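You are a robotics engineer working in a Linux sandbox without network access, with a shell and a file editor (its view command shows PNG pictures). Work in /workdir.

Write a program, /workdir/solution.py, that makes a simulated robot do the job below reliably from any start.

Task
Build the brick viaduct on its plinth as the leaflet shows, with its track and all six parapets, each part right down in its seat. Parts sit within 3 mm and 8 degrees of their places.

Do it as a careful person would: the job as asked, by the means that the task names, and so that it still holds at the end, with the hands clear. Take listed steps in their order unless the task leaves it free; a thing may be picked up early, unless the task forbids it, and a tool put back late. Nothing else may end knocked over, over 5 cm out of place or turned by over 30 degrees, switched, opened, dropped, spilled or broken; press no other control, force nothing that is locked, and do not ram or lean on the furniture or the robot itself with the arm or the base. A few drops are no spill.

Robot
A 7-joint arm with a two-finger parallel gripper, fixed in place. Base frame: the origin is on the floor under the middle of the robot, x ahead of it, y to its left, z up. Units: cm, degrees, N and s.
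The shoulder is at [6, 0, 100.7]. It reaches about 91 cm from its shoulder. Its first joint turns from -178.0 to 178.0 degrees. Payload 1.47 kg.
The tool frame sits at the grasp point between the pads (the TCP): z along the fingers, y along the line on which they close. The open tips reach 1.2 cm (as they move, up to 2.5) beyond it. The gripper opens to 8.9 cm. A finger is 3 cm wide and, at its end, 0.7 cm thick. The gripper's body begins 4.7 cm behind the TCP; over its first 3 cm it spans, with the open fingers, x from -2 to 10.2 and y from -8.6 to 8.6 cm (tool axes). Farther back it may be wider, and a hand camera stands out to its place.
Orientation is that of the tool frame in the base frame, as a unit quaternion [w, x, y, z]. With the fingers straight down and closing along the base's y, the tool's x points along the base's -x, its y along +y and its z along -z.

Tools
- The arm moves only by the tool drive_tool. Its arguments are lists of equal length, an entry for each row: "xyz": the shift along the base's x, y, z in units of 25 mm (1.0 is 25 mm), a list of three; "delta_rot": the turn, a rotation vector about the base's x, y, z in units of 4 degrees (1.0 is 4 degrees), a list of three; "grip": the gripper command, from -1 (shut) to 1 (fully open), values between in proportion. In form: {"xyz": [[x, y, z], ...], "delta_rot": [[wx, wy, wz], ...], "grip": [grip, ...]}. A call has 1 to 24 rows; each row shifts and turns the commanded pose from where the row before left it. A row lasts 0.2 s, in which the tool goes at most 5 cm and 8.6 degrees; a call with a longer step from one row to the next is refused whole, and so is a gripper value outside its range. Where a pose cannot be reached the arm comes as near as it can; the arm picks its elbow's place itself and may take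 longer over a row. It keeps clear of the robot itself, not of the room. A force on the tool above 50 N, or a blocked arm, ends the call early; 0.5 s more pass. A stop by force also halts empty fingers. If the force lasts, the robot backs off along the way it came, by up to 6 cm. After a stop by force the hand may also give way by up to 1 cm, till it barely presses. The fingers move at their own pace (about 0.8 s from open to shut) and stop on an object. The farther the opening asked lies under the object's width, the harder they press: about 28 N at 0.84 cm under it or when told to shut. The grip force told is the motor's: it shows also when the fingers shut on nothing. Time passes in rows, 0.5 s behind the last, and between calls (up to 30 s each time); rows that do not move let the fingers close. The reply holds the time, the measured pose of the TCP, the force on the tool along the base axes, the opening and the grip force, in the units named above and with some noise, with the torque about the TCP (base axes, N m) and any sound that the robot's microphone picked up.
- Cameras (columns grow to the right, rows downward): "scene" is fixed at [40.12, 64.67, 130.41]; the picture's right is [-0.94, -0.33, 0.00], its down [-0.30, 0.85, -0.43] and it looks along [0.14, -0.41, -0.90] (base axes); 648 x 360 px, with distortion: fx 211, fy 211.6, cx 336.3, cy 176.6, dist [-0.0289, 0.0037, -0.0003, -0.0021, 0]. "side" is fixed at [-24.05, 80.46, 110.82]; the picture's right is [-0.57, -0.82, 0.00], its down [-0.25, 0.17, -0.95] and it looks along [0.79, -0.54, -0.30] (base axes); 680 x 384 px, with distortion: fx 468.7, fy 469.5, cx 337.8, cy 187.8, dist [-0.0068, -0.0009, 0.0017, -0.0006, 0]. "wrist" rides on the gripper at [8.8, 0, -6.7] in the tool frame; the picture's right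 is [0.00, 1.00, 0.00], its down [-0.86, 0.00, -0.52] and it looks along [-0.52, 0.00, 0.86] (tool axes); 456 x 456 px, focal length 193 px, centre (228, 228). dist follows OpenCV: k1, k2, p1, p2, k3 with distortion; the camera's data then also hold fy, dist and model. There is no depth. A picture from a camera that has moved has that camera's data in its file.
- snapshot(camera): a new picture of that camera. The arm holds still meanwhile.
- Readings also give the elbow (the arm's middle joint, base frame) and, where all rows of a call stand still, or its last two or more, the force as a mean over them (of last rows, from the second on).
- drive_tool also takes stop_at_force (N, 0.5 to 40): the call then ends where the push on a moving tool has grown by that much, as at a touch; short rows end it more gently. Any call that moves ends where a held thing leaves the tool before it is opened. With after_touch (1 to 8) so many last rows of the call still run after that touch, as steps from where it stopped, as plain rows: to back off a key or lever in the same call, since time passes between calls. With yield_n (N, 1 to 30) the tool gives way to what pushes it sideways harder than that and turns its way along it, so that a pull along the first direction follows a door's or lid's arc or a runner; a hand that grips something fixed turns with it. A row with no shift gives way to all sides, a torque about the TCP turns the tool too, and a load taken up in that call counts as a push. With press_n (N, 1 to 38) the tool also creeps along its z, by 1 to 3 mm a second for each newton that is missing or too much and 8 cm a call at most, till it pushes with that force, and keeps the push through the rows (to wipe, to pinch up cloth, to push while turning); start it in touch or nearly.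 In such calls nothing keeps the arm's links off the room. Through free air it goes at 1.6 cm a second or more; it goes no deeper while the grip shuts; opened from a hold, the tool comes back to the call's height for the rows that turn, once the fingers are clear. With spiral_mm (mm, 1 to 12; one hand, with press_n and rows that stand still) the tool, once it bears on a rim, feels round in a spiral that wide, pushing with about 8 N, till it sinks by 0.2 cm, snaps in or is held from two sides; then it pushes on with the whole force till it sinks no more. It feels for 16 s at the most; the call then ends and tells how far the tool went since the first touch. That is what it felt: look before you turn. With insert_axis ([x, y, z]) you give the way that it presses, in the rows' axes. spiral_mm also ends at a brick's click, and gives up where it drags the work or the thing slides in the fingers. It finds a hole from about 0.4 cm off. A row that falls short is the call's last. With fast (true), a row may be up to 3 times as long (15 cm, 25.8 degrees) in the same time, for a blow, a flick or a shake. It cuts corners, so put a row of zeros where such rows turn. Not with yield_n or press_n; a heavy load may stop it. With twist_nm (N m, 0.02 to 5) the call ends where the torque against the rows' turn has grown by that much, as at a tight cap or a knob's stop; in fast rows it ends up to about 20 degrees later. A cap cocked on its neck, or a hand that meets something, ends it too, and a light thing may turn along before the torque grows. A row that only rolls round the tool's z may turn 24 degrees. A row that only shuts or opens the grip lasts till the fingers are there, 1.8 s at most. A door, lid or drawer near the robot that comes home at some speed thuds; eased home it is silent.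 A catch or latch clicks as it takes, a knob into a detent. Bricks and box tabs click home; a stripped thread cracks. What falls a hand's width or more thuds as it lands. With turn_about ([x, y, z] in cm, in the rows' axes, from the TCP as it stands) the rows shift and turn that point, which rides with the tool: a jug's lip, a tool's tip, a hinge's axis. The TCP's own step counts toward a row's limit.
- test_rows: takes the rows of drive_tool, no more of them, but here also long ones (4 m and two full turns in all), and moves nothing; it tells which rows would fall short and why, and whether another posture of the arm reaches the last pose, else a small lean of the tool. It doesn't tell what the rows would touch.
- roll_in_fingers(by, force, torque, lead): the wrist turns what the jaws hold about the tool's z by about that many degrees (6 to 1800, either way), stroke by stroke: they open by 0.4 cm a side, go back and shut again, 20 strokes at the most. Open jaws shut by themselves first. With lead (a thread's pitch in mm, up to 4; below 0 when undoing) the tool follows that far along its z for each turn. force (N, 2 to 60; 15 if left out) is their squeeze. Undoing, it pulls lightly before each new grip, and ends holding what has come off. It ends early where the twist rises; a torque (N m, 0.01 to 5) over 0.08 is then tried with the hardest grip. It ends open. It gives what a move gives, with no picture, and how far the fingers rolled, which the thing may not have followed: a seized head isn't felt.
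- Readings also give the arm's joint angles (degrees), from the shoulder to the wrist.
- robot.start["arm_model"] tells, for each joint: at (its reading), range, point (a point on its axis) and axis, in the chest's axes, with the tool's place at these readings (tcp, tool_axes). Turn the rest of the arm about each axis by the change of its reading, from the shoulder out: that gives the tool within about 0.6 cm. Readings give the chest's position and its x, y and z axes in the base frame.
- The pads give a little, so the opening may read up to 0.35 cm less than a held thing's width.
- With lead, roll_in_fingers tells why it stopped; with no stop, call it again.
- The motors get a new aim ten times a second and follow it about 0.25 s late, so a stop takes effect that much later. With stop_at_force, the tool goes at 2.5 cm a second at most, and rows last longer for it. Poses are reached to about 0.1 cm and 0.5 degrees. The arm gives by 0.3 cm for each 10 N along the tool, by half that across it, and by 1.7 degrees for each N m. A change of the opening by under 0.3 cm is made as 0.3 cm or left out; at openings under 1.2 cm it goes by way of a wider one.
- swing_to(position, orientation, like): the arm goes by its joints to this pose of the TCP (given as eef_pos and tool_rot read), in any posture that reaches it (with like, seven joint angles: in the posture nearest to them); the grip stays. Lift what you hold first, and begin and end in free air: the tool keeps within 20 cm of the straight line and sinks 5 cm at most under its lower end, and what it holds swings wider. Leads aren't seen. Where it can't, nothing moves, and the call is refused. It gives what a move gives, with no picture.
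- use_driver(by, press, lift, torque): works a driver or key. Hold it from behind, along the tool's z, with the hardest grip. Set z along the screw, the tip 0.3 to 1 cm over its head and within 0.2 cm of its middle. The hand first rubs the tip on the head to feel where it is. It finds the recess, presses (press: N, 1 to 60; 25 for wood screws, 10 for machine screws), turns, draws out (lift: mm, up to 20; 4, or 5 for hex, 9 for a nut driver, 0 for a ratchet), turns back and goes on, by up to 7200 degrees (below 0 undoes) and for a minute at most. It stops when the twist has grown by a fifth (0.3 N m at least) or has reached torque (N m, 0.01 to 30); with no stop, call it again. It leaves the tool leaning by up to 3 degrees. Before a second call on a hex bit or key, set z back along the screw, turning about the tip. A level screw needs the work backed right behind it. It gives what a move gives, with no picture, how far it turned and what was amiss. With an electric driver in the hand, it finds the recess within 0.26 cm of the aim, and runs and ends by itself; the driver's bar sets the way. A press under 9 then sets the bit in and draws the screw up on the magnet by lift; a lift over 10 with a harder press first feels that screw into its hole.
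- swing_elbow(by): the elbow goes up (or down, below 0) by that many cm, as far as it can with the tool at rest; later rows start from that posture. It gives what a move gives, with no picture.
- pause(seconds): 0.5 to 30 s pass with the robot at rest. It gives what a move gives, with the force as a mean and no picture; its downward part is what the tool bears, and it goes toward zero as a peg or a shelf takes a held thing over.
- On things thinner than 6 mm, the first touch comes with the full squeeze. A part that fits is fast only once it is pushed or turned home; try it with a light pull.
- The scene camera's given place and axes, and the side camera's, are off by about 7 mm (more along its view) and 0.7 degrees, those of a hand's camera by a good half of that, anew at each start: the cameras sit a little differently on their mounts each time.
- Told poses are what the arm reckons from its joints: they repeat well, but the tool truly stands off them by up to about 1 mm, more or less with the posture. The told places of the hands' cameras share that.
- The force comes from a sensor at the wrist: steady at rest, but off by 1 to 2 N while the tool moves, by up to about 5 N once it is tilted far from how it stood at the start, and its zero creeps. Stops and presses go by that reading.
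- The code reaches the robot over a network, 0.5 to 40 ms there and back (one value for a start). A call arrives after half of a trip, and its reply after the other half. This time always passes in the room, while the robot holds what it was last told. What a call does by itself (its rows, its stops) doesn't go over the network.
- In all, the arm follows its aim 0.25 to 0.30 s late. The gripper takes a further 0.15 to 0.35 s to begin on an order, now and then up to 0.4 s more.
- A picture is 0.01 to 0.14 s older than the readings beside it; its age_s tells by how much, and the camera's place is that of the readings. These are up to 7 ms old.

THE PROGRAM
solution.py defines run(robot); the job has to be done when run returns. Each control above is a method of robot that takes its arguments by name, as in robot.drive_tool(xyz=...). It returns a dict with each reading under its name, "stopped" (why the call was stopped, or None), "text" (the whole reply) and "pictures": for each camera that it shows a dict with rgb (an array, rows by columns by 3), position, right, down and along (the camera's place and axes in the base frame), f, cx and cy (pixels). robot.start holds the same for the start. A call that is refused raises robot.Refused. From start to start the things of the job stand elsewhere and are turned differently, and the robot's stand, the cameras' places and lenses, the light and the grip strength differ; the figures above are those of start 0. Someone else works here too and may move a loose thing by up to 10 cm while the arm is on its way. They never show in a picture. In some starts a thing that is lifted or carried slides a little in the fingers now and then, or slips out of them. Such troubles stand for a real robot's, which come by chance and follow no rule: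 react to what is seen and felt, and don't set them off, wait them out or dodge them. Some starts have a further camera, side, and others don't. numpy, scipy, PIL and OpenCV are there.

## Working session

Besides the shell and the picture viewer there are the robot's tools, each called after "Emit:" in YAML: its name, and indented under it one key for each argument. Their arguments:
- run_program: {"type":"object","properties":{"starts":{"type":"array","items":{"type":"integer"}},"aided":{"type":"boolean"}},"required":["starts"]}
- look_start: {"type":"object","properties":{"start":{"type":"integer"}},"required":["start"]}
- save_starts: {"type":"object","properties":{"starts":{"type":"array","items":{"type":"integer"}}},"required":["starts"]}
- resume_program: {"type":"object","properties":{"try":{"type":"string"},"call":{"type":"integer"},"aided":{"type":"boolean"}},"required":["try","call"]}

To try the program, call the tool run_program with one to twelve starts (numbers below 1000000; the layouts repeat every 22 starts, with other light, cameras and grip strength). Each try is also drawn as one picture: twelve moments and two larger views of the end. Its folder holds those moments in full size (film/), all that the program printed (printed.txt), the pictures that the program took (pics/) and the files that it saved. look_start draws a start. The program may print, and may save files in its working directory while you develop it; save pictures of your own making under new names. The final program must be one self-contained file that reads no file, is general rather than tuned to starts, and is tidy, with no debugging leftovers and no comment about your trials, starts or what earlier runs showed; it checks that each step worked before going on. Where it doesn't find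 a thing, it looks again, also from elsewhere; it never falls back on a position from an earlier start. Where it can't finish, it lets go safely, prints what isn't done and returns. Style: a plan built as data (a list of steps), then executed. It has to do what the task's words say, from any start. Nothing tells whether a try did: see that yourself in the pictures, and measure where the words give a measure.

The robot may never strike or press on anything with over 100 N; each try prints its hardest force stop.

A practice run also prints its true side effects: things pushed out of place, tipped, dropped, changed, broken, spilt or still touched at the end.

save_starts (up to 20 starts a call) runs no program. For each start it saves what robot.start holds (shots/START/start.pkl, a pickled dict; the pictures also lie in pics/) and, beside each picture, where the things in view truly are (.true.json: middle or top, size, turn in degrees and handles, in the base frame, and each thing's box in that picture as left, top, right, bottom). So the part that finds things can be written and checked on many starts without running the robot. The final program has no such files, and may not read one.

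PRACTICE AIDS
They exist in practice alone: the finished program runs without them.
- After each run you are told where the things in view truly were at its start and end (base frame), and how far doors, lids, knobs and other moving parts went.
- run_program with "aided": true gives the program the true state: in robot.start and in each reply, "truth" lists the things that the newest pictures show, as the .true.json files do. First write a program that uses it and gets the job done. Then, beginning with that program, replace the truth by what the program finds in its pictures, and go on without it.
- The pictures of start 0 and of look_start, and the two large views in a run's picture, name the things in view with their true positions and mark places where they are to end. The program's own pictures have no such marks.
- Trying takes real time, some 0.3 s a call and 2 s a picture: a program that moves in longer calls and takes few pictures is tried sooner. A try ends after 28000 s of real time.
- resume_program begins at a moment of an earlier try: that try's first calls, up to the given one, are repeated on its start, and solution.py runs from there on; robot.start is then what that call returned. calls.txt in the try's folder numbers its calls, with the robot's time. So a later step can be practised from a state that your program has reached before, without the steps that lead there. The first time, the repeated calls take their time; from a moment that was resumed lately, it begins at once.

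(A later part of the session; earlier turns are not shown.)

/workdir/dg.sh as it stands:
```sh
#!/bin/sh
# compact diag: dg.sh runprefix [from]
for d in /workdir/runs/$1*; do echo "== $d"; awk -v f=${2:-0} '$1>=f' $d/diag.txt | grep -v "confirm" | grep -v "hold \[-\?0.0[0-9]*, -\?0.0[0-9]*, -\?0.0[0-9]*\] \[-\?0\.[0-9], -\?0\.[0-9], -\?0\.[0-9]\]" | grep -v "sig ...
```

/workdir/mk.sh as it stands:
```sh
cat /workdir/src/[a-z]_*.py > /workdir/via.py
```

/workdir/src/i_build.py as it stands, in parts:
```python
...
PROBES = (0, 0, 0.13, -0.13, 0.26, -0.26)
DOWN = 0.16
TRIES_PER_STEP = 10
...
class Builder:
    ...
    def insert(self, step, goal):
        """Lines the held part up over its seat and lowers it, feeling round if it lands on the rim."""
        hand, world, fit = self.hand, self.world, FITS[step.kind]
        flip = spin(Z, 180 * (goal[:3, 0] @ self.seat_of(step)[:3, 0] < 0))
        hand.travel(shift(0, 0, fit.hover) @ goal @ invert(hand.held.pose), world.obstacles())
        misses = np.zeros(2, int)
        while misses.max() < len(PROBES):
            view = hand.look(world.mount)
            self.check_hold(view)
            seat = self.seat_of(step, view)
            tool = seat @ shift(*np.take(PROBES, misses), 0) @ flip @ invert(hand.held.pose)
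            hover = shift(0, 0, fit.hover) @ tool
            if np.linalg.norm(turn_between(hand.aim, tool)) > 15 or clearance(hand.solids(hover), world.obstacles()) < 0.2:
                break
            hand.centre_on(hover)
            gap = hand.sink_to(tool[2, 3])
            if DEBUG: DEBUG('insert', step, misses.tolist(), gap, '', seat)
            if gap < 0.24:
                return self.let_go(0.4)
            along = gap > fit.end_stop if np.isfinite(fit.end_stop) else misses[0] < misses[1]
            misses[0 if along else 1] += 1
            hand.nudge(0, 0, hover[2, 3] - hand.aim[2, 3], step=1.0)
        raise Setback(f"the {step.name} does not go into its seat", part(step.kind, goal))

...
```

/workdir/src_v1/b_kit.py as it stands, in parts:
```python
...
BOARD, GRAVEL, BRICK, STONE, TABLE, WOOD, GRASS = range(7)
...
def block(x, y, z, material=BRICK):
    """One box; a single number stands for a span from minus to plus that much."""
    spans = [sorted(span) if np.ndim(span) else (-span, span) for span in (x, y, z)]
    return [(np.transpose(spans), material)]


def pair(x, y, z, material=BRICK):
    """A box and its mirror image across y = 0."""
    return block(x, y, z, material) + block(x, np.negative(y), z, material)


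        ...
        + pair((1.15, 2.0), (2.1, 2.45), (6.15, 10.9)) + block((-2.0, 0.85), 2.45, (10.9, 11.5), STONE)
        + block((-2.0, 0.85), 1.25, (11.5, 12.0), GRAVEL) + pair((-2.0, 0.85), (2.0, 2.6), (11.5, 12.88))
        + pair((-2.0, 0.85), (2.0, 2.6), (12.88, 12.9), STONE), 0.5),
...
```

Emit:
run_program:
  starts: [10,8,14,6]
  aided: true

```text
start 10: the program ran to its end; ended at 358 s after 252 calls; force stops 0; side effects: none; picture: runs/014_start10/film.png
truly, at the start (base frame, cm): viaduct abutment middle [32.0, 45.7, 81.6], turned -115.0 degrees; viaduct pier middle [26.2, 60.4, 80.6], turned -73.0 degrees; viaduct track middle [35.4, 26.9, 76.3], turned -45.0 degrees; viaduct abutment middle [39.5, 53.9, 81.6], turned 100.0 degrees; viaduct pier middle [33.1, 58.7, 80.6], turned 50.0 degrees; viaduct track middle [47.4, 14.8, 76.3], turned -45.0 degrees; viaduct arch middle [75.0, 18.4, 77.6], turned -45.0 degrees; deck slab middle [11.5, 46.5, 75.8], turned -153.0 degrees; parapet wall middle [58.4, 1.7, 76.4], turned -45.0 degrees; parapet wall middle [66.8, -6.6, 76.4], turned -45.0 degrees; viaduct arch middle [81.3, 3.5, 77.6], turned 64.0 degrees; deck slab middle [20.9, 43.5, 75.8], turned 45.0 degrees; parapet wall middle [61.2, 4.5, 76.4], turned -45.0 degrees; parapet wall middle [74.7, -10.6, 74.8], turned 41.0 degrees; viaduct arch middle [73.2, 8.1, 77.6], turned -45.0 degrees; deck slab middle [26.9, 37.5, 75.8], turned 45.0 degrees
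truly, at the end (base frame, cm): viaduct abutment middle [42.1, 42.0, 83.0], turned -45.0 degrees; viaduct pier middle [26.2, 60.4, 80.6], turned -73.0 degrees; viaduct track middle [35.4, 26.9, 76.3], turned -45.0 degrees; viaduct abutment middle [39.5, 53.9, 81.6], turned 100.0 degrees; viaduct pier middle [33.1, 58.7, 80.6], turned 50.0 degrees; viaduct track middle [47.4, 14.8, 76.3], turned -45.0 degrees; viaduct arch middle [75.0, 18.4, 77.6], turned -45.0 degrees; deck slab middle [11.5, 46.5, 75.8], turned -153.0 degrees; parapet wall middle [58.4, 1.7, 76.4], turned -45.0 degrees; parapet wall middle [66.8, -6.6, 76.4], turned -45.0 degrees; viaduct arch middle [81.3, 3.5, 77.6], turned 64.0 degrees; deck slab middle [20.9, 43.5, 75.8], turned 45.0 degrees; parapet wall middle [61.2, 4.5, 76.4], turned -45.0 degrees; parapet wall middle [74.7, -10.6, 74.8], turned 41.0 degrees; viaduct arch middle [73.2, 8.1, 77.6], turned -45.0 degrees; deck slab middle [26.9, 37.5, 75.8], turned 45.0 degrees
left abutment: the left abutment is not down in its seat
left abutment: the left abutment is not down in its seat
left abutment: the left abutment is not down in its seat
left abutment: the left abutment is not down in its seat
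left abutment: the left abutment is not down in its seat
left abutment: the left abutment is not down in its seat
left abutment: the left abutment is not down in its seat
CAP
calls 252 sim 358 real 340 cpu 35

start 8: the program ran to its end; ended at 360 s after 243 calls; force stops 0; side effects: vd end0 is still touched; picture: runs/014_start8/film.png
truly, at the start (base frame, cm): viaduct abutment middle [44.5, 6.1, 81.6], turned -96.0 degrees; viaduct pier middle [47.9, 15.3, 80.6], turned -89.0 degrees; viaduct track middle [34.0, -11.0, 76.3], turned -90.0 degrees; viaduct abutment middle [55.5, 12.3, 81.6], turned -15.0 degrees; viaduct pier middle [54.2, 4.5, 80.6], turned 120.0 degrees; viaduct track middle [34.0, -28.0, 76.3], turned -90.0 degrees; viaduct arch middle [56.0, -45.0, 77.6], turned -90.0 degrees; deck slab middle [33.7, 23.4, 75.8], turned 60.0 degrees; parapet wall middle [32.5, -45.1, 76.4], turned -90.0 degrees; parapet wall middle [32.9, -66.2, 74.8], turned -141.0 degrees; viaduct arch middle [50.5, -59.0, 77.6], turned -48.0 degrees; deck slab middle [31.4, 12.4, 75.8], turned 160.0 degrees; parapet wall middle [36.5, -45.1, 76.4], turned -90.0 degrees; parapet wall middle [44.0, -65.9, 74.8], turned -167.0 degrees; viaduct arch middle [47.6, -49.3, 77.6], turned -19.0 degrees; deck slab middle [35.5, 2.5, 75.8], turned 0.0 degrees
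truly, at the end (base frame, cm): viaduct abutment middle [48.2, -5.0, 83.4], turned -90.0 degrees; viaduct pier middle [47.9, 15.3, 80.6], turned -89.0 degrees; viaduct track middle [34.0, -11.0, 76.3], turned -90.0 degrees; viaduct abutment middle [55.5, 12.3, 81.6], turned -15.0 degrees; viaduct pier middle [54.2, 4.5, 80.6], turned 120.0 degrees; viaduct track middle [34.0, -28.0, 76.3], turned -90.0 degrees; viaduct arch middle [56.0, -45.0, 77.6], turned -90.0 degrees; deck slab middle [33.7, 23.4, 75.8], turned 60.0 degrees; parapet wall middle [32.5, -45.1, 76.4], turned -90.0 degrees; parapet wall middle [32.9, -66.2, 74.8], turned -141.0 degrees; viaduct arch middle [50.5, -59.0, 77.6], turned -48.0 degrees; deck slab middle [31.4, 12.4, 75.8], turned 160.0 degrees; parapet wall middle [36.5, -45.1, 76.4], turned -90.0 degrees; parapet wall middle [44.0, -65.9, 74.8], turned -167.0 degrees; viaduct arch middle [47.6, -49.3, 77.6], turned -19.0 degrees; deck slab middle [35.5, 2.5, 75.8], turned 0.0 degrees
left abutment: the left abutment is not down in its seat
left abutment: the left abutment is not down in its seat
left abutment: the left abutment is not down in its seat
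left abutment: the left abutment is not down in its seat
left abutment: the left abutment is not down in its seat
left abutment: the left abutment is not down in its seat
left abutment: a abutment has left the fingers
CAP
calls 243 sim 360 real 336 cpu 33

start 14: the program ran to its end; ended at 357 s after 247 calls; force stops 0; side effects: none; picture: runs/014_start14/film.png
truly, at the start (base frame, cm): viaduct abutment middle [61.0, 39.0, 81.6], turned -90.0 degrees; viaduct pier middle [35.0, 37.3, 80.6], turned 92.0 degrees; viaduct track middle [39.0, 9.0, 76.3], turned -90.0 degrees; viaduct abutment middle [58.6, 32.8, 81.6], turned 2.0 degrees; viaduct pier middle [56.1, 23.5, 80.6], turned -41.0 degrees; viaduct track middle [39.0, -8.0, 76.3], turned -90.0 degrees; viaduct arch middle [61.0, -25.0, 77.6], turned -90.0 degrees; deck slab middle [43.5, 40.5, 75.8], turned 84.0 degrees; parapet wall middle [37.5, -25.1, 76.4], turned -90.0 degrees; parapet wall middle [37.5, -36.9, 76.4], turned -90.0 degrees; viaduct arch middle [61.0, -36.5, 77.6], turned -90.0 degrees; deck slab middle [40.5, 31.0, 75.8], turned 0.0 degrees; parapet wall middle [41.5, -25.1, 76.4], turned -90.0 degrees; parapet wall middle [41.5, -36.9, 76.4], turned -90.0 degrees; viaduct arch middle [52.8, -26.0, 77.6], turned 130.0 degrees; deck slab middle [40.5, 22.5, 75.8], turned 0.0 degrees
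truly, at the end (base frame, cm): viaduct abutment middle [54.5, 15.1, 83.0], turned -90.0 degrees; viaduct pier middle [35.0, 37.3, 80.6], turned 92.0 degrees; viaduct track middle [39.0, 9.0, 76.3], turned -90.0 degrees; viaduct abutment middle [58.6, 32.8, 81.6], turned 2.0 degrees; viaduct pier middle [56.1, 23.5, 80.6], turned -41.0 degrees; viaduct track middle [39.0, -8.0, 76.3], turned -90.0 degrees; viaduct arch middle [61.0, -25.0, 77.6], turned -90.0 degrees; deck slab middle [43.5, 40.5, 75.8], turned 84.0 degrees; parapet wall middle [37.5, -25.1, 76.4], turned -90.0 degrees; parapet wall middle [37.5, -36.9, 76.4], turned -90.0 degrees; viaduct arch middle [61.0, -36.5, 77.6], turned -90.0 degrees; deck slab middle [40.5, 31.0, 75.8], turned 0.0 degrees; parapet wall middle [41.5, -25.1, 76.4], turned -90.0 degrees; parapet wall middle [41.5, -36.9, 76.4], turned -90.0 degrees; viaduct arch middle [52.8, -26.0, 77.6], turned 130.0 degrees; deck slab middle [40.5, 22.5, 75.8], turned 0.0 degrees
left abutment: the left abutment is not down in its seat
left abutment: the left abutment is not down in its seat
left abutment: the left abutment is not down in its seat
left abutment: the left abutment is not down in its seat
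left abutment: the left abutment is not down in its seat
left abutment: the left abutment is not down in its seat
left abutment: the left abutment is not down in its seat
CAP
calls 247 sim 357 real 350 cpu 33

start 6: the program ran to its end; ended at 357 s after 255 calls; force stops 0; side effects: none; picture: runs/014_start6/film.png
truly, at the start (base frame, cm): viaduct abutment middle [16.9, 52.4, 81.6], turned 138.0 degrees; viaduct pier middle [16.7, 68.2, 80.6], turned -12.0 degrees; viaduct track middle [28.3, 33.9, 76.3], turned -45.0 degrees; viaduct abutment middle [28.1, 62.4, 81.6], turned 31.0 degrees; viaduct pier middle [27.4, 51.5, 80.6], turned 104.0 degrees; viaduct track middle [40.3, 21.9, 76.3], turned -45.0 degrees; viaduct arch middle [67.9, 25.5, 77.6], turned -45.0 degrees; deck slab middle [6.3, 60.2, 75.8], turned 22.0 degrees; parapet wall middle [51.3, 8.8, 76.4], turned -45.0 degrees; parapet wall middle [59.7, 0.4, 76.4], turned -45.0 degrees; viaduct arch middle [79.8, 12.8, 77.6], turned 41.0 degrees; deck slab middle [9.3, 46.9, 75.8], turned 39.0 degrees; parapet wall middle [68.9, 10.1, 76.0], turned -142.0 degrees; parapet wall middle [66.3, 2.0, 76.0], turned -46.0 degrees; viaduct arch middle [61.6, 12.7, 77.6], turned -144.0 degrees; deck slab middle [19.8, 44.5, 75.8], turned 45.0 degrees
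truly, at the end (base frame, cm): viaduct abutment middle [16.9, 52.4, 81.6], turned 138.0 degrees; viaduct pier middle [16.7, 68.2, 80.6], turned -12.0 degrees; viaduct track middle [28.3, 33.9, 76.3], turned -45.0 degrees; viaduct abutment middle [35.0, 49.1, 83.0], turned -45.0 degrees; viaduct pier middle [27.4, 51.5, 80.6], turned 104.0 degrees; viaduct track middle [40.3, 21.9, 76.3], turned -45.0 degrees; viaduct arch middle [67.9, 25.5, 77.6], turned -45.0 degrees; deck slab middle [6.3, 60.2, 75.8], turned 22.0 degrees; parapet wall middle [51.3, 8.8, 76.4], turned -45.0 degrees; parapet wall middle [59.7, 0.4, 76.4], turned -45.0 degrees; viaduct arch middle [79.8, 12.8, 77.6], turned 41.0 degrees; deck slab middle [9.3, 46.9, 75.8], turned 39.0 degrees; parapet wall middle [68.9, 10.1, 76.0], turned -142.0 degrees; parapet wall middle [66.3, 2.0, 76.0], turned -46.0 degrees; viaduct arch middle [61.6, 12.7, 77.6], turned -144.0 degrees; deck slab middle [19.8, 44.5, 75.8], turned 45.0 degrees
left abutment: the left abutment is not down in its seat
left abutment: the left abutment is not down in its seat
left abutment: the left abutment is not down in its seat
left abutment: the left abutment is not down in its seat
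left abutment: the left abutment is not down in its seat
left abutment: the left abutment is not down in its seat
left abutment: the left abutment is not down in its seat
CAP
calls 255 sim 357 real 349 cpu 34
```

```bash
cd /workdir; grep -h "judge\|insert" runs/014*/diag.txt | cut -c1-120 | awk 'NR%3==0'; tail -8 runs/014_start8/diag.txt | cut -c1-160; python rr.py 014_start10 54-64
```

```text
  84  141   insert [0, 0] gap -0.14 seat [0.02, -0.04]
 123  195   judge abu(-14.52,-0.02,7.85 y-0 t0) 0.59 [0.32] e[-0.01,0.06,0.09] t0
 177  260   insert [0, 0] gap 0.71 seat [0.03, -0.1]
 213  305   insert [0, 0] gap -0.19 seat [0.01, 0.05]
 252  358   judge abu(-14.40,-0.04,7.85 y-0 t0) 0.6 [0.3] e[-0.04,0.03,0.09] t0
  83  143   insert [0, 0] gap 0.01 seat [-0.04, 0.01]
 122  198   judge abu(-14.56,0.03,7.85 y-0 t0) 0.54 [0.25] e[-0.08,0.01,0.05] t0
 176  265   insert [0, 0] gap 0.04 seat [-0.01, -0.08]
 215  314   judge abu(-14.58,-0.00,7.85 y1 t0) 0.54 [0.25] e[-0.11,-0.02,0.05] t0
  51  102   insert [0, 0] gap -0.07 seat [-0.02, -0.02]
  91  148   judge abu(-14.53,-0.00,7.85 y-0 t0) 0.58 [0.27] e[0.01,0.04,0.06] t0
 147  222   insert [0, 0] gap 0.14 seat [-0.01, -0.02]
 186  272   judge abu(-14.56,-0.01,7.85 y-0 t0) 0.59 [0.29] e[-0.02,0.03,0.06] t0
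 242  341   insert [0, 0] gap 0.78 seat [-0.02, -0.05]
  53  114   insert [0, 0] gap -0.02 seat [0.01, -0.01]
  89  156   insert [0, 1] gap -0.07 seat [0.01, -0.02]
 128  212   judge abu(-14.48,-0.00,7.85 y0 t0) 0.53 [0.3] e[-0.02,-0.0,0.08] t0
 182  281   insert [0, 0] gap -0.05 seat [0.04, -0.02]
 222  332   judge abu(-14.50,-0.02,7.85 y0 t0) 0.49 [0.29] e[0.06,-0.02,0.08] t0
 222  332   judge abu(-14.50,-0.02,7.85 y0 t0) 0.49 [0.29] e[0.06,-0.02,0.08] t0
 222  332 !! left abutment: the left abutment is not down in its seat
 231  343    confirm abu(-14.52,0.00,7.86 y-0 t0) [0.29, 0.57, 115.53] e[0.04,0.0,0.09] t0
 231  343 PLAN left abutment abu(-14.52,0.00,7.86 y-0 t0) seat cost 0.4 w5.2 o7.0 t0>0 sq1
 234  350   sight [-0.02, -0.02, -0.0] 0.51 e[0.06,-0.02,0.09] t0
 242  359   hold [-0.3, 0.01, 2.22] [-0.0, -3.1, 0.1] [0.24, 0.24, 0.22, 0.23, 0.23] e[-0.31,1.51,-0.56] t16
 243  360 STOP stopped in row 1: the held thing left the tool; the commanded pose is now the measured one
 243  360 !! left abutment: a abutment has left the fingers
54 drive d[0.0, 0.0, 0.0] n1 g6.09  t104 [41.89, 42.08, 89.69] w 6.16 0.0 F [0.1, 0.1, -0.2]  
55 drive d[-0.01, 0.01, 4.0] n5 g6.09  t106 [41.9, 42.06, 93.7] w 6.16 0.0 F [0.1, 0.1, -0.3]  
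56 snapshot
57 drive d[-0.28, 0.42, -0.42] n2 g6.09  t107 [41.65, 42.5, 93.21] w 6.16 0.1 F [0.3, 0.2, -0.4]  
58 drive d[0.0, 0.0, 0.0] n1 g0.00  t109 [41.66, 42.52, 93.22] w 0.0 22.3 F [0.0, 0.1, -0.2]  
59 drive d[0.0, 0.0, -1.2] n4 g0.00 2.5 t110 [41.65, 42.53, 92.03] w 0.0 22.5 F [0.1, 0.2, -0.1]  
60 drive d[0.0, 0.0, -1.4] n12 g0.00 2.5 t112 [41.68, 42.54, 91.36] w 0.0 21.7 F [0.0, -0.1, 0.5] stopped in row 8: the force on 
61 drive d[0.0, 0.0, 3.0] n1 g0.00  t113 [41.63, 42.43, 94.3] w 0.0 23.3 F [0.1, 0.1, -0.6]  
62 drive d[0.0, 0.0, 0.0] n1 g1.20  t114 [41.65, 42.45, 94.35] w 1.21 0.0 F [0.1, 0.1, -0.4]  
63 drive d[0.0, 0.0, 4.0] n4 g1.20  t115 [41.63, 42.45, 98.4] w 1.21 0.0 F [0.1, 0.4, -0.5]  
64 drive d[0.0, 0.0, 0.0] n1 g8.89  t117 [41.63, 42.44, 98.38] w 8.89 0.0 F [-0.1, 0.1, -0.4]  
```

```bash
cd /workdir; python - <<'E'
s=open('src/b_kit.py').read()
s=s.replace("""        + block((-2.0, 0.85), 1.25, (11.5, 12.0), GRAVEL) + pair((-2.0, 0.85), (2.0, 2.6), (11.5, 12.88))""","""        + block((-2.0, 0.85), 1.25, (11.5, 12.0), GRAVEL) + pair((-2.0, 0.85), (0.44, 0.56), (12.0, 12.27), GRAVEL)
        + pair((-2.0, 0.85), (2.0, 2.6), (11.5, 12.88))""")
open('src/b_kit.py','w').write(s)
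E
sed -i 's/^DOWN = 0.16/DOWN = 0.6/' src/i_build.py; sh mk.sh
```

```text
(no output)
```

Emit:
run_program:
  starts: [10,8,14,6]
  aided: true

```text
start 10: the program ran to its end; ended at 664 s after 448 calls; force stops 0; side effects: vd deck1 is still touched; picture: runs/015_start10/film.png
truly, at the start (base frame, cm): viaduct abutment middle [32.0, 45.7, 81.6], turned -115.0 degrees; viaduct pier middle [26.2, 60.4, 80.6], turned -73.0 degrees; viaduct track middle [35.4, 26.9, 76.3], turned -45.0 degrees; viaduct abutment middle [39.5, 53.9, 81.6], turned 100.0 degrees; viaduct pier middle [33.1, 58.7, 80.6], turned 50.0 degrees; viaduct track middle [47.4, 14.8, 76.3], turned -45.0 degrees; viaduct arch middle [75.0, 18.4, 77.6], turned -45.0 degrees; deck slab middle [11.5, 46.5, 75.8], turned -153.0 degrees; parapet wall middle [58.4, 1.7, 76.4], turned -45.0 degrees; parapet wall middle [66.8, -6.6, 76.4], turned -45.0 degrees; viaduct arch middle [81.3, 3.5, 77.6], turned 64.0 degrees; deck slab middle [20.9, 43.5, 75.8], turned 45.0 degrees; parapet wall middle [61.2, 4.5, 76.4], turned -45.0 degrees; parapet wall middle [74.7, -10.6, 74.8], turned 41.0 degrees; viaduct arch middle [73.2, 8.1, 77.6], turned -45.0 degrees; deck slab middle [26.9, 37.5, 75.8], turned 45.0 degrees
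truly, at the end (base frame, cm): viaduct abutment middle [42.1, 42.1, 83.0], turned -45.0 degrees; viaduct pier middle [49.1, 35.0, 82.0], turned -45.0 degrees; viaduct track middle [35.4, 26.9, 76.3], turned -45.0 degrees; viaduct abutment middle [62.6, 21.6, 83.0], turned 135.0 degrees; viaduct pier middle [55.5, 28.6, 82.0], turned 135.0 degrees; viaduct track middle [47.4, 14.8, 76.3], turned -45.0 degrees; viaduct arch middle [52.4, 31.8, 85.2], turned -45.0 degrees; deck slab middle [52.4, 31.8, 87.8], turned 135.0 degrees; parapet wall middle [58.4, 1.7, 76.4], turned -45.0 degrees; parapet wall middle [66.8, -6.6, 76.4], turned -45.0 degrees; viaduct arch middle [58.7, 25.5, 85.2], turned 135.0 degrees; deck slab middle [45.8, 38.1, 89.7], turned -45.0 degrees; parapet wall middle [61.2, 4.5, 76.4], turned -45.0 degrees; parapet wall middle [74.7, -10.6, 74.8], turned 41.0 degrees; viaduct arch middle [45.9, 38.2, 85.2], turned -45.0 degrees; deck slab middle [32.9, 59.1, 75.8], turned 45.0 degrees
left deck: the left deck does not go into its seat
left deck: the left deck does not go into its seat
left deck: the left deck does not go into its seat
left deck: the left deck does not go into its seat
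left deck: a deck is not where it was
left deck: the left deck does not go into its seat
left deck: the left deck does not go into its seat
CAP
calls 448 sim 664 real 689 cpu 51

start 8: the program ran to its end; ended at 705 s after 459 calls; force stops 0; side effects: vd deck2 is still touched; picture: runs/015_start8/film.png
truly, at the start (base frame, cm): viaduct abutment middle [44.5, 6.1, 81.6], turned -96.0 degrees; viaduct pier middle [47.9, 15.3, 80.6], turned -89.0 degrees; viaduct track middle [34.0, -11.0, 76.3], turned -90.0 degrees; viaduct abutment middle [55.5, 12.3, 81.6], turned -15.0 degrees; viaduct pier middle [54.2, 4.5, 80.6], turned 120.0 degrees; viaduct track middle [34.0, -28.0, 76.3], turned -90.0 degrees; viaduct arch middle [56.0, -45.0, 77.6], turned -90.0 degrees; deck slab middle [33.7, 23.4, 75.8], turned 60.0 degrees; parapet wall middle [32.5, -45.1, 76.4], turned -90.0 degrees; parapet wall middle [32.9, -66.2, 74.8], turned -141.0 degrees; viaduct arch middle [50.5, -59.0, 77.6], turned -48.0 degrees; deck slab middle [31.4, 12.4, 75.8], turned 160.0 degrees; parapet wall middle [36.5, -45.1, 76.4], turned -90.0 degrees; parapet wall middle [44.0, -65.9, 74.8], turned -167.0 degrees; viaduct arch middle [47.6, -49.3, 77.6], turned -19.0 degrees; deck slab middle [35.5, 2.5, 75.8], turned 0.0 degrees
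truly, at the end (base frame, cm): viaduct abutment middle [49.5, -5.0, 83.0], turned -90.0 degrees; viaduct pier middle [49.5, -15.0, 82.0], turned -90.0 degrees; viaduct track middle [34.0, -11.0, 76.3], turned -90.0 degrees; viaduct abutment middle [49.5, -34.0, 83.0], turned 91.0 degrees; viaduct pier middle [49.5, -24.0, 82.0], turned 90.0 degrees; viaduct track middle [34.0, -28.0, 76.3], turned -90.0 degrees; viaduct arch middle [49.5, -10.5, 85.2], turned -90.0 degrees; deck slab middle [49.5, -19.6, 87.8], turned 90.0 degrees; parapet wall middle [32.5, -45.1, 76.4], turned -90.0 degrees; parapet wall middle [32.9, -66.2, 74.8], turned -141.0 degrees; viaduct arch middle [49.5, -28.5, 85.2], turned -90.0 degrees; deck slab middle [31.4, 12.4, 75.8], turned 160.0 degrees; parapet wall middle [36.5, -45.1, 76.4], turned -90.0 degrees; parapet wall middle [44.0, -65.9, 74.8], turned -167.0 degrees; viaduct arch middle [49.5, -19.5, 85.2], turned -90.0 degrees; deck slab middle [49.5, -10.4, 89.7], turned -90.0 degrees
left deck: the left deck does not go into its seat
left deck: the left deck does not go into its seat
left deck: the left deck does not go into its seat
left deck: the left deck does not go into its seat
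left deck: the left deck does not go into its seat
left deck: the left deck does not go into its seat
left deck: the left deck does not go into its seat
CAP
calls 459 sim 705 real 724 cpu 53

start 14: the program ran to its end; ended at 697 s after 452 calls; force stops 0; side effects: vd deck1 is still touched; picture: runs/015_start14/film.png
truly, at the start (base frame, cm): viaduct abutment middle [61.0, 39.0, 81.6], turned -90.0 degrees; viaduct pier middle [35.0, 37.3, 80.6], turned 92.0 degrees; viaduct track middle [39.0, 9.0, 76.3], turned -90.0 degrees; viaduct abutment middle [58.6, 32.8, 81.6], turned 2.0 degrees; viaduct pier middle [56.1, 23.5, 80.6], turned -41.0 degrees; viaduct track middle [39.0, -8.0, 76.3], turned -90.0 degrees; viaduct arch middle [61.0, -25.0, 77.6], turned -90.0 degrees; deck slab middle [43.5, 40.5, 75.8], turned 84.0 degrees; parapet wall middle [37.5, -25.1, 76.4], turned -90.0 degrees; parapet wall middle [37.5, -36.9, 76.4], turned -90.0 degrees; viaduct arch middle [61.0, -36.5, 77.6], turned -90.0 degrees; deck slab middle [40.5, 31.0, 75.8], turned 0.0 degrees; parapet wall middle [41.5, -25.1, 76.4], turned -90.0 degrees; parapet wall middle [41.5, -36.9, 76.4], turned -90.0 degrees; viaduct arch middle [52.8, -26.0, 77.6], turned 130.0 degrees; deck slab middle [40.5, 22.5, 75.8], turned 0.0 degrees
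truly, at the end (base frame, cm): viaduct abutment middle [54.5, 15.0, 83.0], turned -90.0 degrees; viaduct pier middle [54.5, 5.0, 82.0], turned 90.0 degrees; viaduct track middle [39.0, 9.0, 76.3], turned -90.0 degrees; viaduct abutment middle [54.5, -14.0, 83.0], turned 90.0 degrees; viaduct pier middle [54.5, -4.0, 82.0], turned -90.0 degrees; viaduct track middle [39.0, -8.0, 76.3], turned -90.0 degrees; viaduct arch middle [54.5, 0.5, 85.2], turned -90.0 degrees; deck slab middle [54.5, 0.6, 87.8], turned 90.0 degrees; parapet wall middle [37.5, -25.1, 76.4], turned -90.0 degrees; parapet wall middle [37.5, -36.9, 76.4], turned -90.0 degrees; viaduct arch middle [54.6, 9.5, 85.2], turned -90.0 degrees; deck slab middle [54.4, 9.5, 89.7], turned -91.0 degrees; parapet wall middle [41.5, -25.1, 76.4], turned -90.0 degrees; parapet wall middle [41.5, -36.9, 76.4], turned -90.0 degrees; viaduct arch middle [54.5, -8.5, 85.2], turned 90.0 degrees; deck slab middle [40.5, 22.5, 75.8], turned 0.0 degrees
left deck: the left deck does not go into its seat
left deck: the left deck does not go into its seat
left deck: the left deck does not go into its seat
left deck: the left deck does not go into its seat
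left deck: the left deck does not go into its seat
left deck: the left deck does not go into its seat
left deck: the left deck does not go into its seat
CAP
calls 452 sim 696 real 715 cpu 49

start 6: the program ran to its end; ended at 674 s after 439 calls; force stops 0; side effects: none; picture: runs/015_start6/film.png
truly, at the start (base frame, cm): viaduct abutment middle [16.9, 52.4, 81.6], turned 138.0 degrees; viaduct pier middle [16.7, 68.2, 80.6], turned -12.0 degrees; viaduct track middle [28.3, 33.9, 76.3], turned -45.0 degrees; viaduct abutment middle [28.1, 62.4, 81.6], turned 31.0 degrees; viaduct pier middle [27.4, 51.5, 80.6], turned 104.0 degrees; viaduct track middle [40.3, 21.9, 76.3], turned -45.0 degrees; viaduct arch middle [67.9, 25.5, 77.6], turned -45.0 degrees; deck slab middle [6.3, 60.2, 75.8], turned 22.0 degrees; parapet wall middle [51.3, 8.8, 76.4], turned -45.0 degrees; parapet wall middle [59.7, 0.4, 76.4], turned -45.0 degrees; viaduct arch middle [79.8, 12.8, 77.6], turned 41.0 degrees; deck slab middle [9.3, 46.9, 75.8], turned 39.0 degrees; parapet wall middle [68.9, 10.1, 76.0], turned -142.0 degrees; parapet wall middle [66.3, 2.0, 76.0], turned -46.0 degrees; viaduct arch middle [61.6, 12.7, 77.6], turned -144.0 degrees; deck slab middle [19.8, 44.5, 75.8], turned 45.0 degrees
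truly, at the end (base frame, cm): viaduct abutment middle [55.5, 28.7, 83.0], turned 135.0 degrees; viaduct pier middle [42.1, 42.0, 82.0], turned -45.0 degrees; viaduct track middle [28.3, 33.9, 76.3], turned -45.0 degrees; viaduct abutment middle [35.0, 49.1, 83.0], turned -45.0 degrees; viaduct pier middle [48.5, 35.7, 82.0], turned 135.0 degrees; viaduct track middle [40.3, 21.9, 76.3], turned -45.0 degrees; viaduct arch middle [38.9, 45.3, 85.2], turned -45.0 degrees; deck slab middle [45.3, 38.8, 87.8], turned -45.0 degrees; parapet wall middle [51.3, 8.8, 76.4], turned -45.0 degrees; parapet wall middle [59.7, 0.4, 76.4], turned -45.0 degrees; viaduct arch middle [51.6, 32.6, 85.2], turned -45.0 degrees; deck slab middle [39.0, 45.3, 87.8], turned -45.0 degrees; parapet wall middle [68.9, 10.1, 76.0], turned -142.0 degrees; parapet wall middle [66.3, 2.0, 76.0], turned -46.0 degrees; viaduct arch middle [45.3, 38.9, 85.2], turned 135.0 degrees; deck slab middle [11.5, 52.1, 75.8], turned -91.0 degrees
left pier: a pier has left the fingers
middle deck: a deck has left the fingers
left deck: a deck has left the fingers
right deck: the right deck does not go into its seat
right deck: the right deck does not go into its seat
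right deck: the right deck does not go into its seat
right deck: a deck has left the fingers
CAP
calls 439 sim 674 real 689 cpu 48
```

```bash
cd /workdir; sed -i 's/clearance(hand.solids(hover), world.obstacles()) < 0.2/clearance(hand.solids(hover), world.obstacles()) < -0.3/' src/i_build.py; sh mk.sh; for d in runs/015*; do echo $d; grep -h "judge" $d/diag.txt | awk '{print $4,$8,$9,$10}' | cut -c1-3,17-60 | tr '\n' ';'; echo; grep -h "insert" $d/diag.txt | awk '{print $4 $5,$7}' | tr '\n' ';'; echo; done; ./dg.sh 015_start6 | grep -v "judge\|insert"
```

```text
runs/015_start10
abu,7.85 [0.02] e[-0.13,-0.0,0.1] t0;abu.85 [0.01] e[-0.03,0.07,0.1] t0;pie6.85 [0.06] e[-0.08,0.04,0.1] t0;pie.85 [0.05] e[-0.11,0.09,0.1] t0;arc9.95 [-0.07] e[-0.1,-0.02,0.0] t0;arc9.95 [-0.04] e[-0.11,0.04,0.0] t0;arc95 [-0.03] e[-0.04,0.06,0.0] t0;dec12.55 [0.09] e[-0.15,-0.01,0.0] t0;
[0,0] -0.01;[0,0] 0.74;[0,1] 0.04;[0,0] -0.03;[0,0] 0.64;[0,1] -0.04;[0,0] 0.06;[0,0] 0.01;[0,0] 0.07;[0,0] 0.03;
runs/015_start14
abu,7.85 [-0.0] e[-0.04,-0.02,0.03] t0;abu7.85 [-0.0] e[-0.02,-0.03,0.03] t0;pie6.85 [0.06] e[-0.03,-0.01,0.03] t0;pie.85 [0.06] e[0.08,-0.02,0.03] t0;arc.95 [-0.04] e[-0.04,0.01,-0.07] t0;arc95 [-0.06] e[-0.03,-0.04,-0.07] t0;arc.95 [-0.05] e[0.01,-0.01,-0.07] t0;dec12.55 [0.09] e[0.04,-0.03,-0.06] t0;
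[0,0] -0.01;[0,0] 0.01;[0,0] -0.01;[0,0] -0.01;[0,0] 0.06;[0,0] 0.03;[0,0] 0.02;[0,0] 0.03;
runs/015_start6
abu7.85 [0.02] e[-0.02,0.05,0.06] t0;abu7.85 [0.01] e[0.08,-0.06,0.06] t0;pie.85 [0.03] e[-0.08,0.06,0.06] t0;pie.85 [0.03] e[0.09,-0.0,0.06] t0;arc.95 [-0.06] e[0.12,-0.03,-0.04] t0;arc.95 [-0.06] e[-0.04,-0.02,-0.04] t0;arc95 [-0.06] e[0.18,-0.05,-0.03] t0;dec2.55 [0.05] e[-0.03,0.08,-0.03] t0;dec2.55 [0.05] e[0.07,-0.05,-0.04] t0;
[0,0] 0.77;[0,1] -0.02;[0,0] -0.04;[0,0] 0.61;[0,1] -0.05;[0,0] -0.03;[0,0] 0.01;[0,0] 0.0;[0,0] 0.06;[0,0] 0.03;[0,0] 0.02;
runs/015_start8
abu,7.85 [0.05] e[-0.02,-0.02,0.07] t0;abu.85 [0.05] e[-0.02,0.07,0.07] t0;pie6.85 [0.07] e[-0.03,0.0,0.07] t0;pie.85 [0.04] e[-0.03,0.01,0.07] t0;arc9.95 [-0.05] e[-0.05,0.01,-0.03] t0;arc95 [-0.03] e[-0.04,-0.01,-0.02] t0;arc.95 [-0.03] e[-0.01,-0.01,-0.03] t0;dec.55 [0.09] e[-0.09,0.03,-0.02] t0;
[0,0] -0.03;[0,0] -0.02;[0,0] 0.04;[0,0] -0.04;[0,0] 0.16;[0,0] 0.03;[0,0] 0.09;[0,0] 0.05;
== /workdir/runs/015_start6
 37 59 PLAN left abutment abu(-28.78,4.53,6.46 y76 t0) seat cost 0.6 w5.2 o7.0 t0>0 sq1
 64 117 PLAN right abutment abu(-29.64,-10.44,6.45 y-177 t0) seat cost 0.4 w5.2 o7.0 t0>0 sq1
 88 150 PLAN left pier pie(-40.90,0.50,5.45 y33 t0) seat cost 0.4 w4.9 o6.7 t0>0 sq1
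 98 168 STOP stopped in row 6: the held thing left the tool; the commanded pose is now the measured one
 98 168 !! left pier: a pier has left the fingers
 99 168 STOP stopped in row 1: the held thing left the tool; the commanded pose is now the measured one
 107 183 PLAN left pier pie(-38.76,-2.51,5.45 y33 t0) seat cost 0.4 w4.9 o6.7 t0>0 sq1
 135 219 PLAN right pier pie(-21.61,-3.71,5.45 y149 t0) seat cost 0.6 w4.9 o6.7 t10>10 sq1
 159 253 PLAN left arch arc(25.51,6.48,2.40 y0 t0) seat cost 0.4 w4.0 o5.8 t0>0 sq1
 184 290 PLAN middle arch arc(30.09,-7.00,2.40 y81 t0) seat cost 0.6 w4.0 o5.8 t0>0 sq1
 210 330 PLAN right arch arc(42.86,5.99,2.40 y86 t0) seat cost 1.3 w4.0 o5.8 t20>20 sq1
 221 344 REFUSED swing_to it found no way there; nothing moved
 238 377 PLAN middle deck dec(-42.59,-12.49,0.61 y67 t0) seat cost 0.7 w5.6 o7.4 t0>0 sq1
 248 392 STOP stopped in row 4: the held thing left the tool; the commanded pose is now the measured one
 248 392 !! middle deck: a deck has left the fingers
 257 405 PLAN middle deck dec(-42.51,-12.56,0.61 y66 t0) seat cost 0.7 w5.6 o7.4 t0>0 sq1
 280 435 PLAN left deck dec(-31.09,-19.81,0.60 y83 t0) seat cost 0.7 w5.6 o7.4 t0>0 sq1
 289 452 STOP stopped in row 6: the held thing left the tool; the commanded pose is now the measured one
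 289 452 !! left deck: a deck has left the fingers
 297 464 PLAN left deck dec(-32.51,-19.65,0.61 y81 t0) seat cost 0.7 w5.6 o7.4 t0>0 sq1
 308 484 hold [-0.01,-0.03,0.31] [0.1,-0.9,-0.1] [0.89,0.98,0.63,0.96,0.78] e[0.05,0.02,-0.03] t1
 319 499 PLAN right deck dec(-22.01,-13.99,0.60 y90 t0) seat cost 0.7 w5.6 o7.4 t0>0 sq1
 331 516 !! right deck: the right deck does not go into its seat
 340 529 stand dec(-33.03,-14.46,0.60 y-45 t0) 0.0
 356 552 PLAN right deck dec(-33.03,-14.38,0.61 y-45 t0) seat cost 0.6 w5.6 o7.4 t0>0 sq1
 368 569 !! right deck: the right deck does not go into its seat
 377 581 stand dec(-33.01,-14.47,0.60 y-45 t0) 0.0
 393 611 PLAN right deck dec(-33.02,-14.38,0.61 y-45 t0) seat cost 0.6 w5.6 o7.4 t0>0 sq1
 405 627 !! right deck: the right deck does not go into its seat
 414 639 stand dec(-33.00,-14.49,0.61 y-45 t0) 0.01
 430 661 PLAN right deck dec(-33.01,-14.40,0.61 y-45 t0) seat cost 0.6 w5.6 o7.4 t0>0 sq1
 439 674 STOP stopped in row 4: the held thing left the tool; the commanded pose is now the measured one
 439 674 !! right deck: a deck has left the fingers
```

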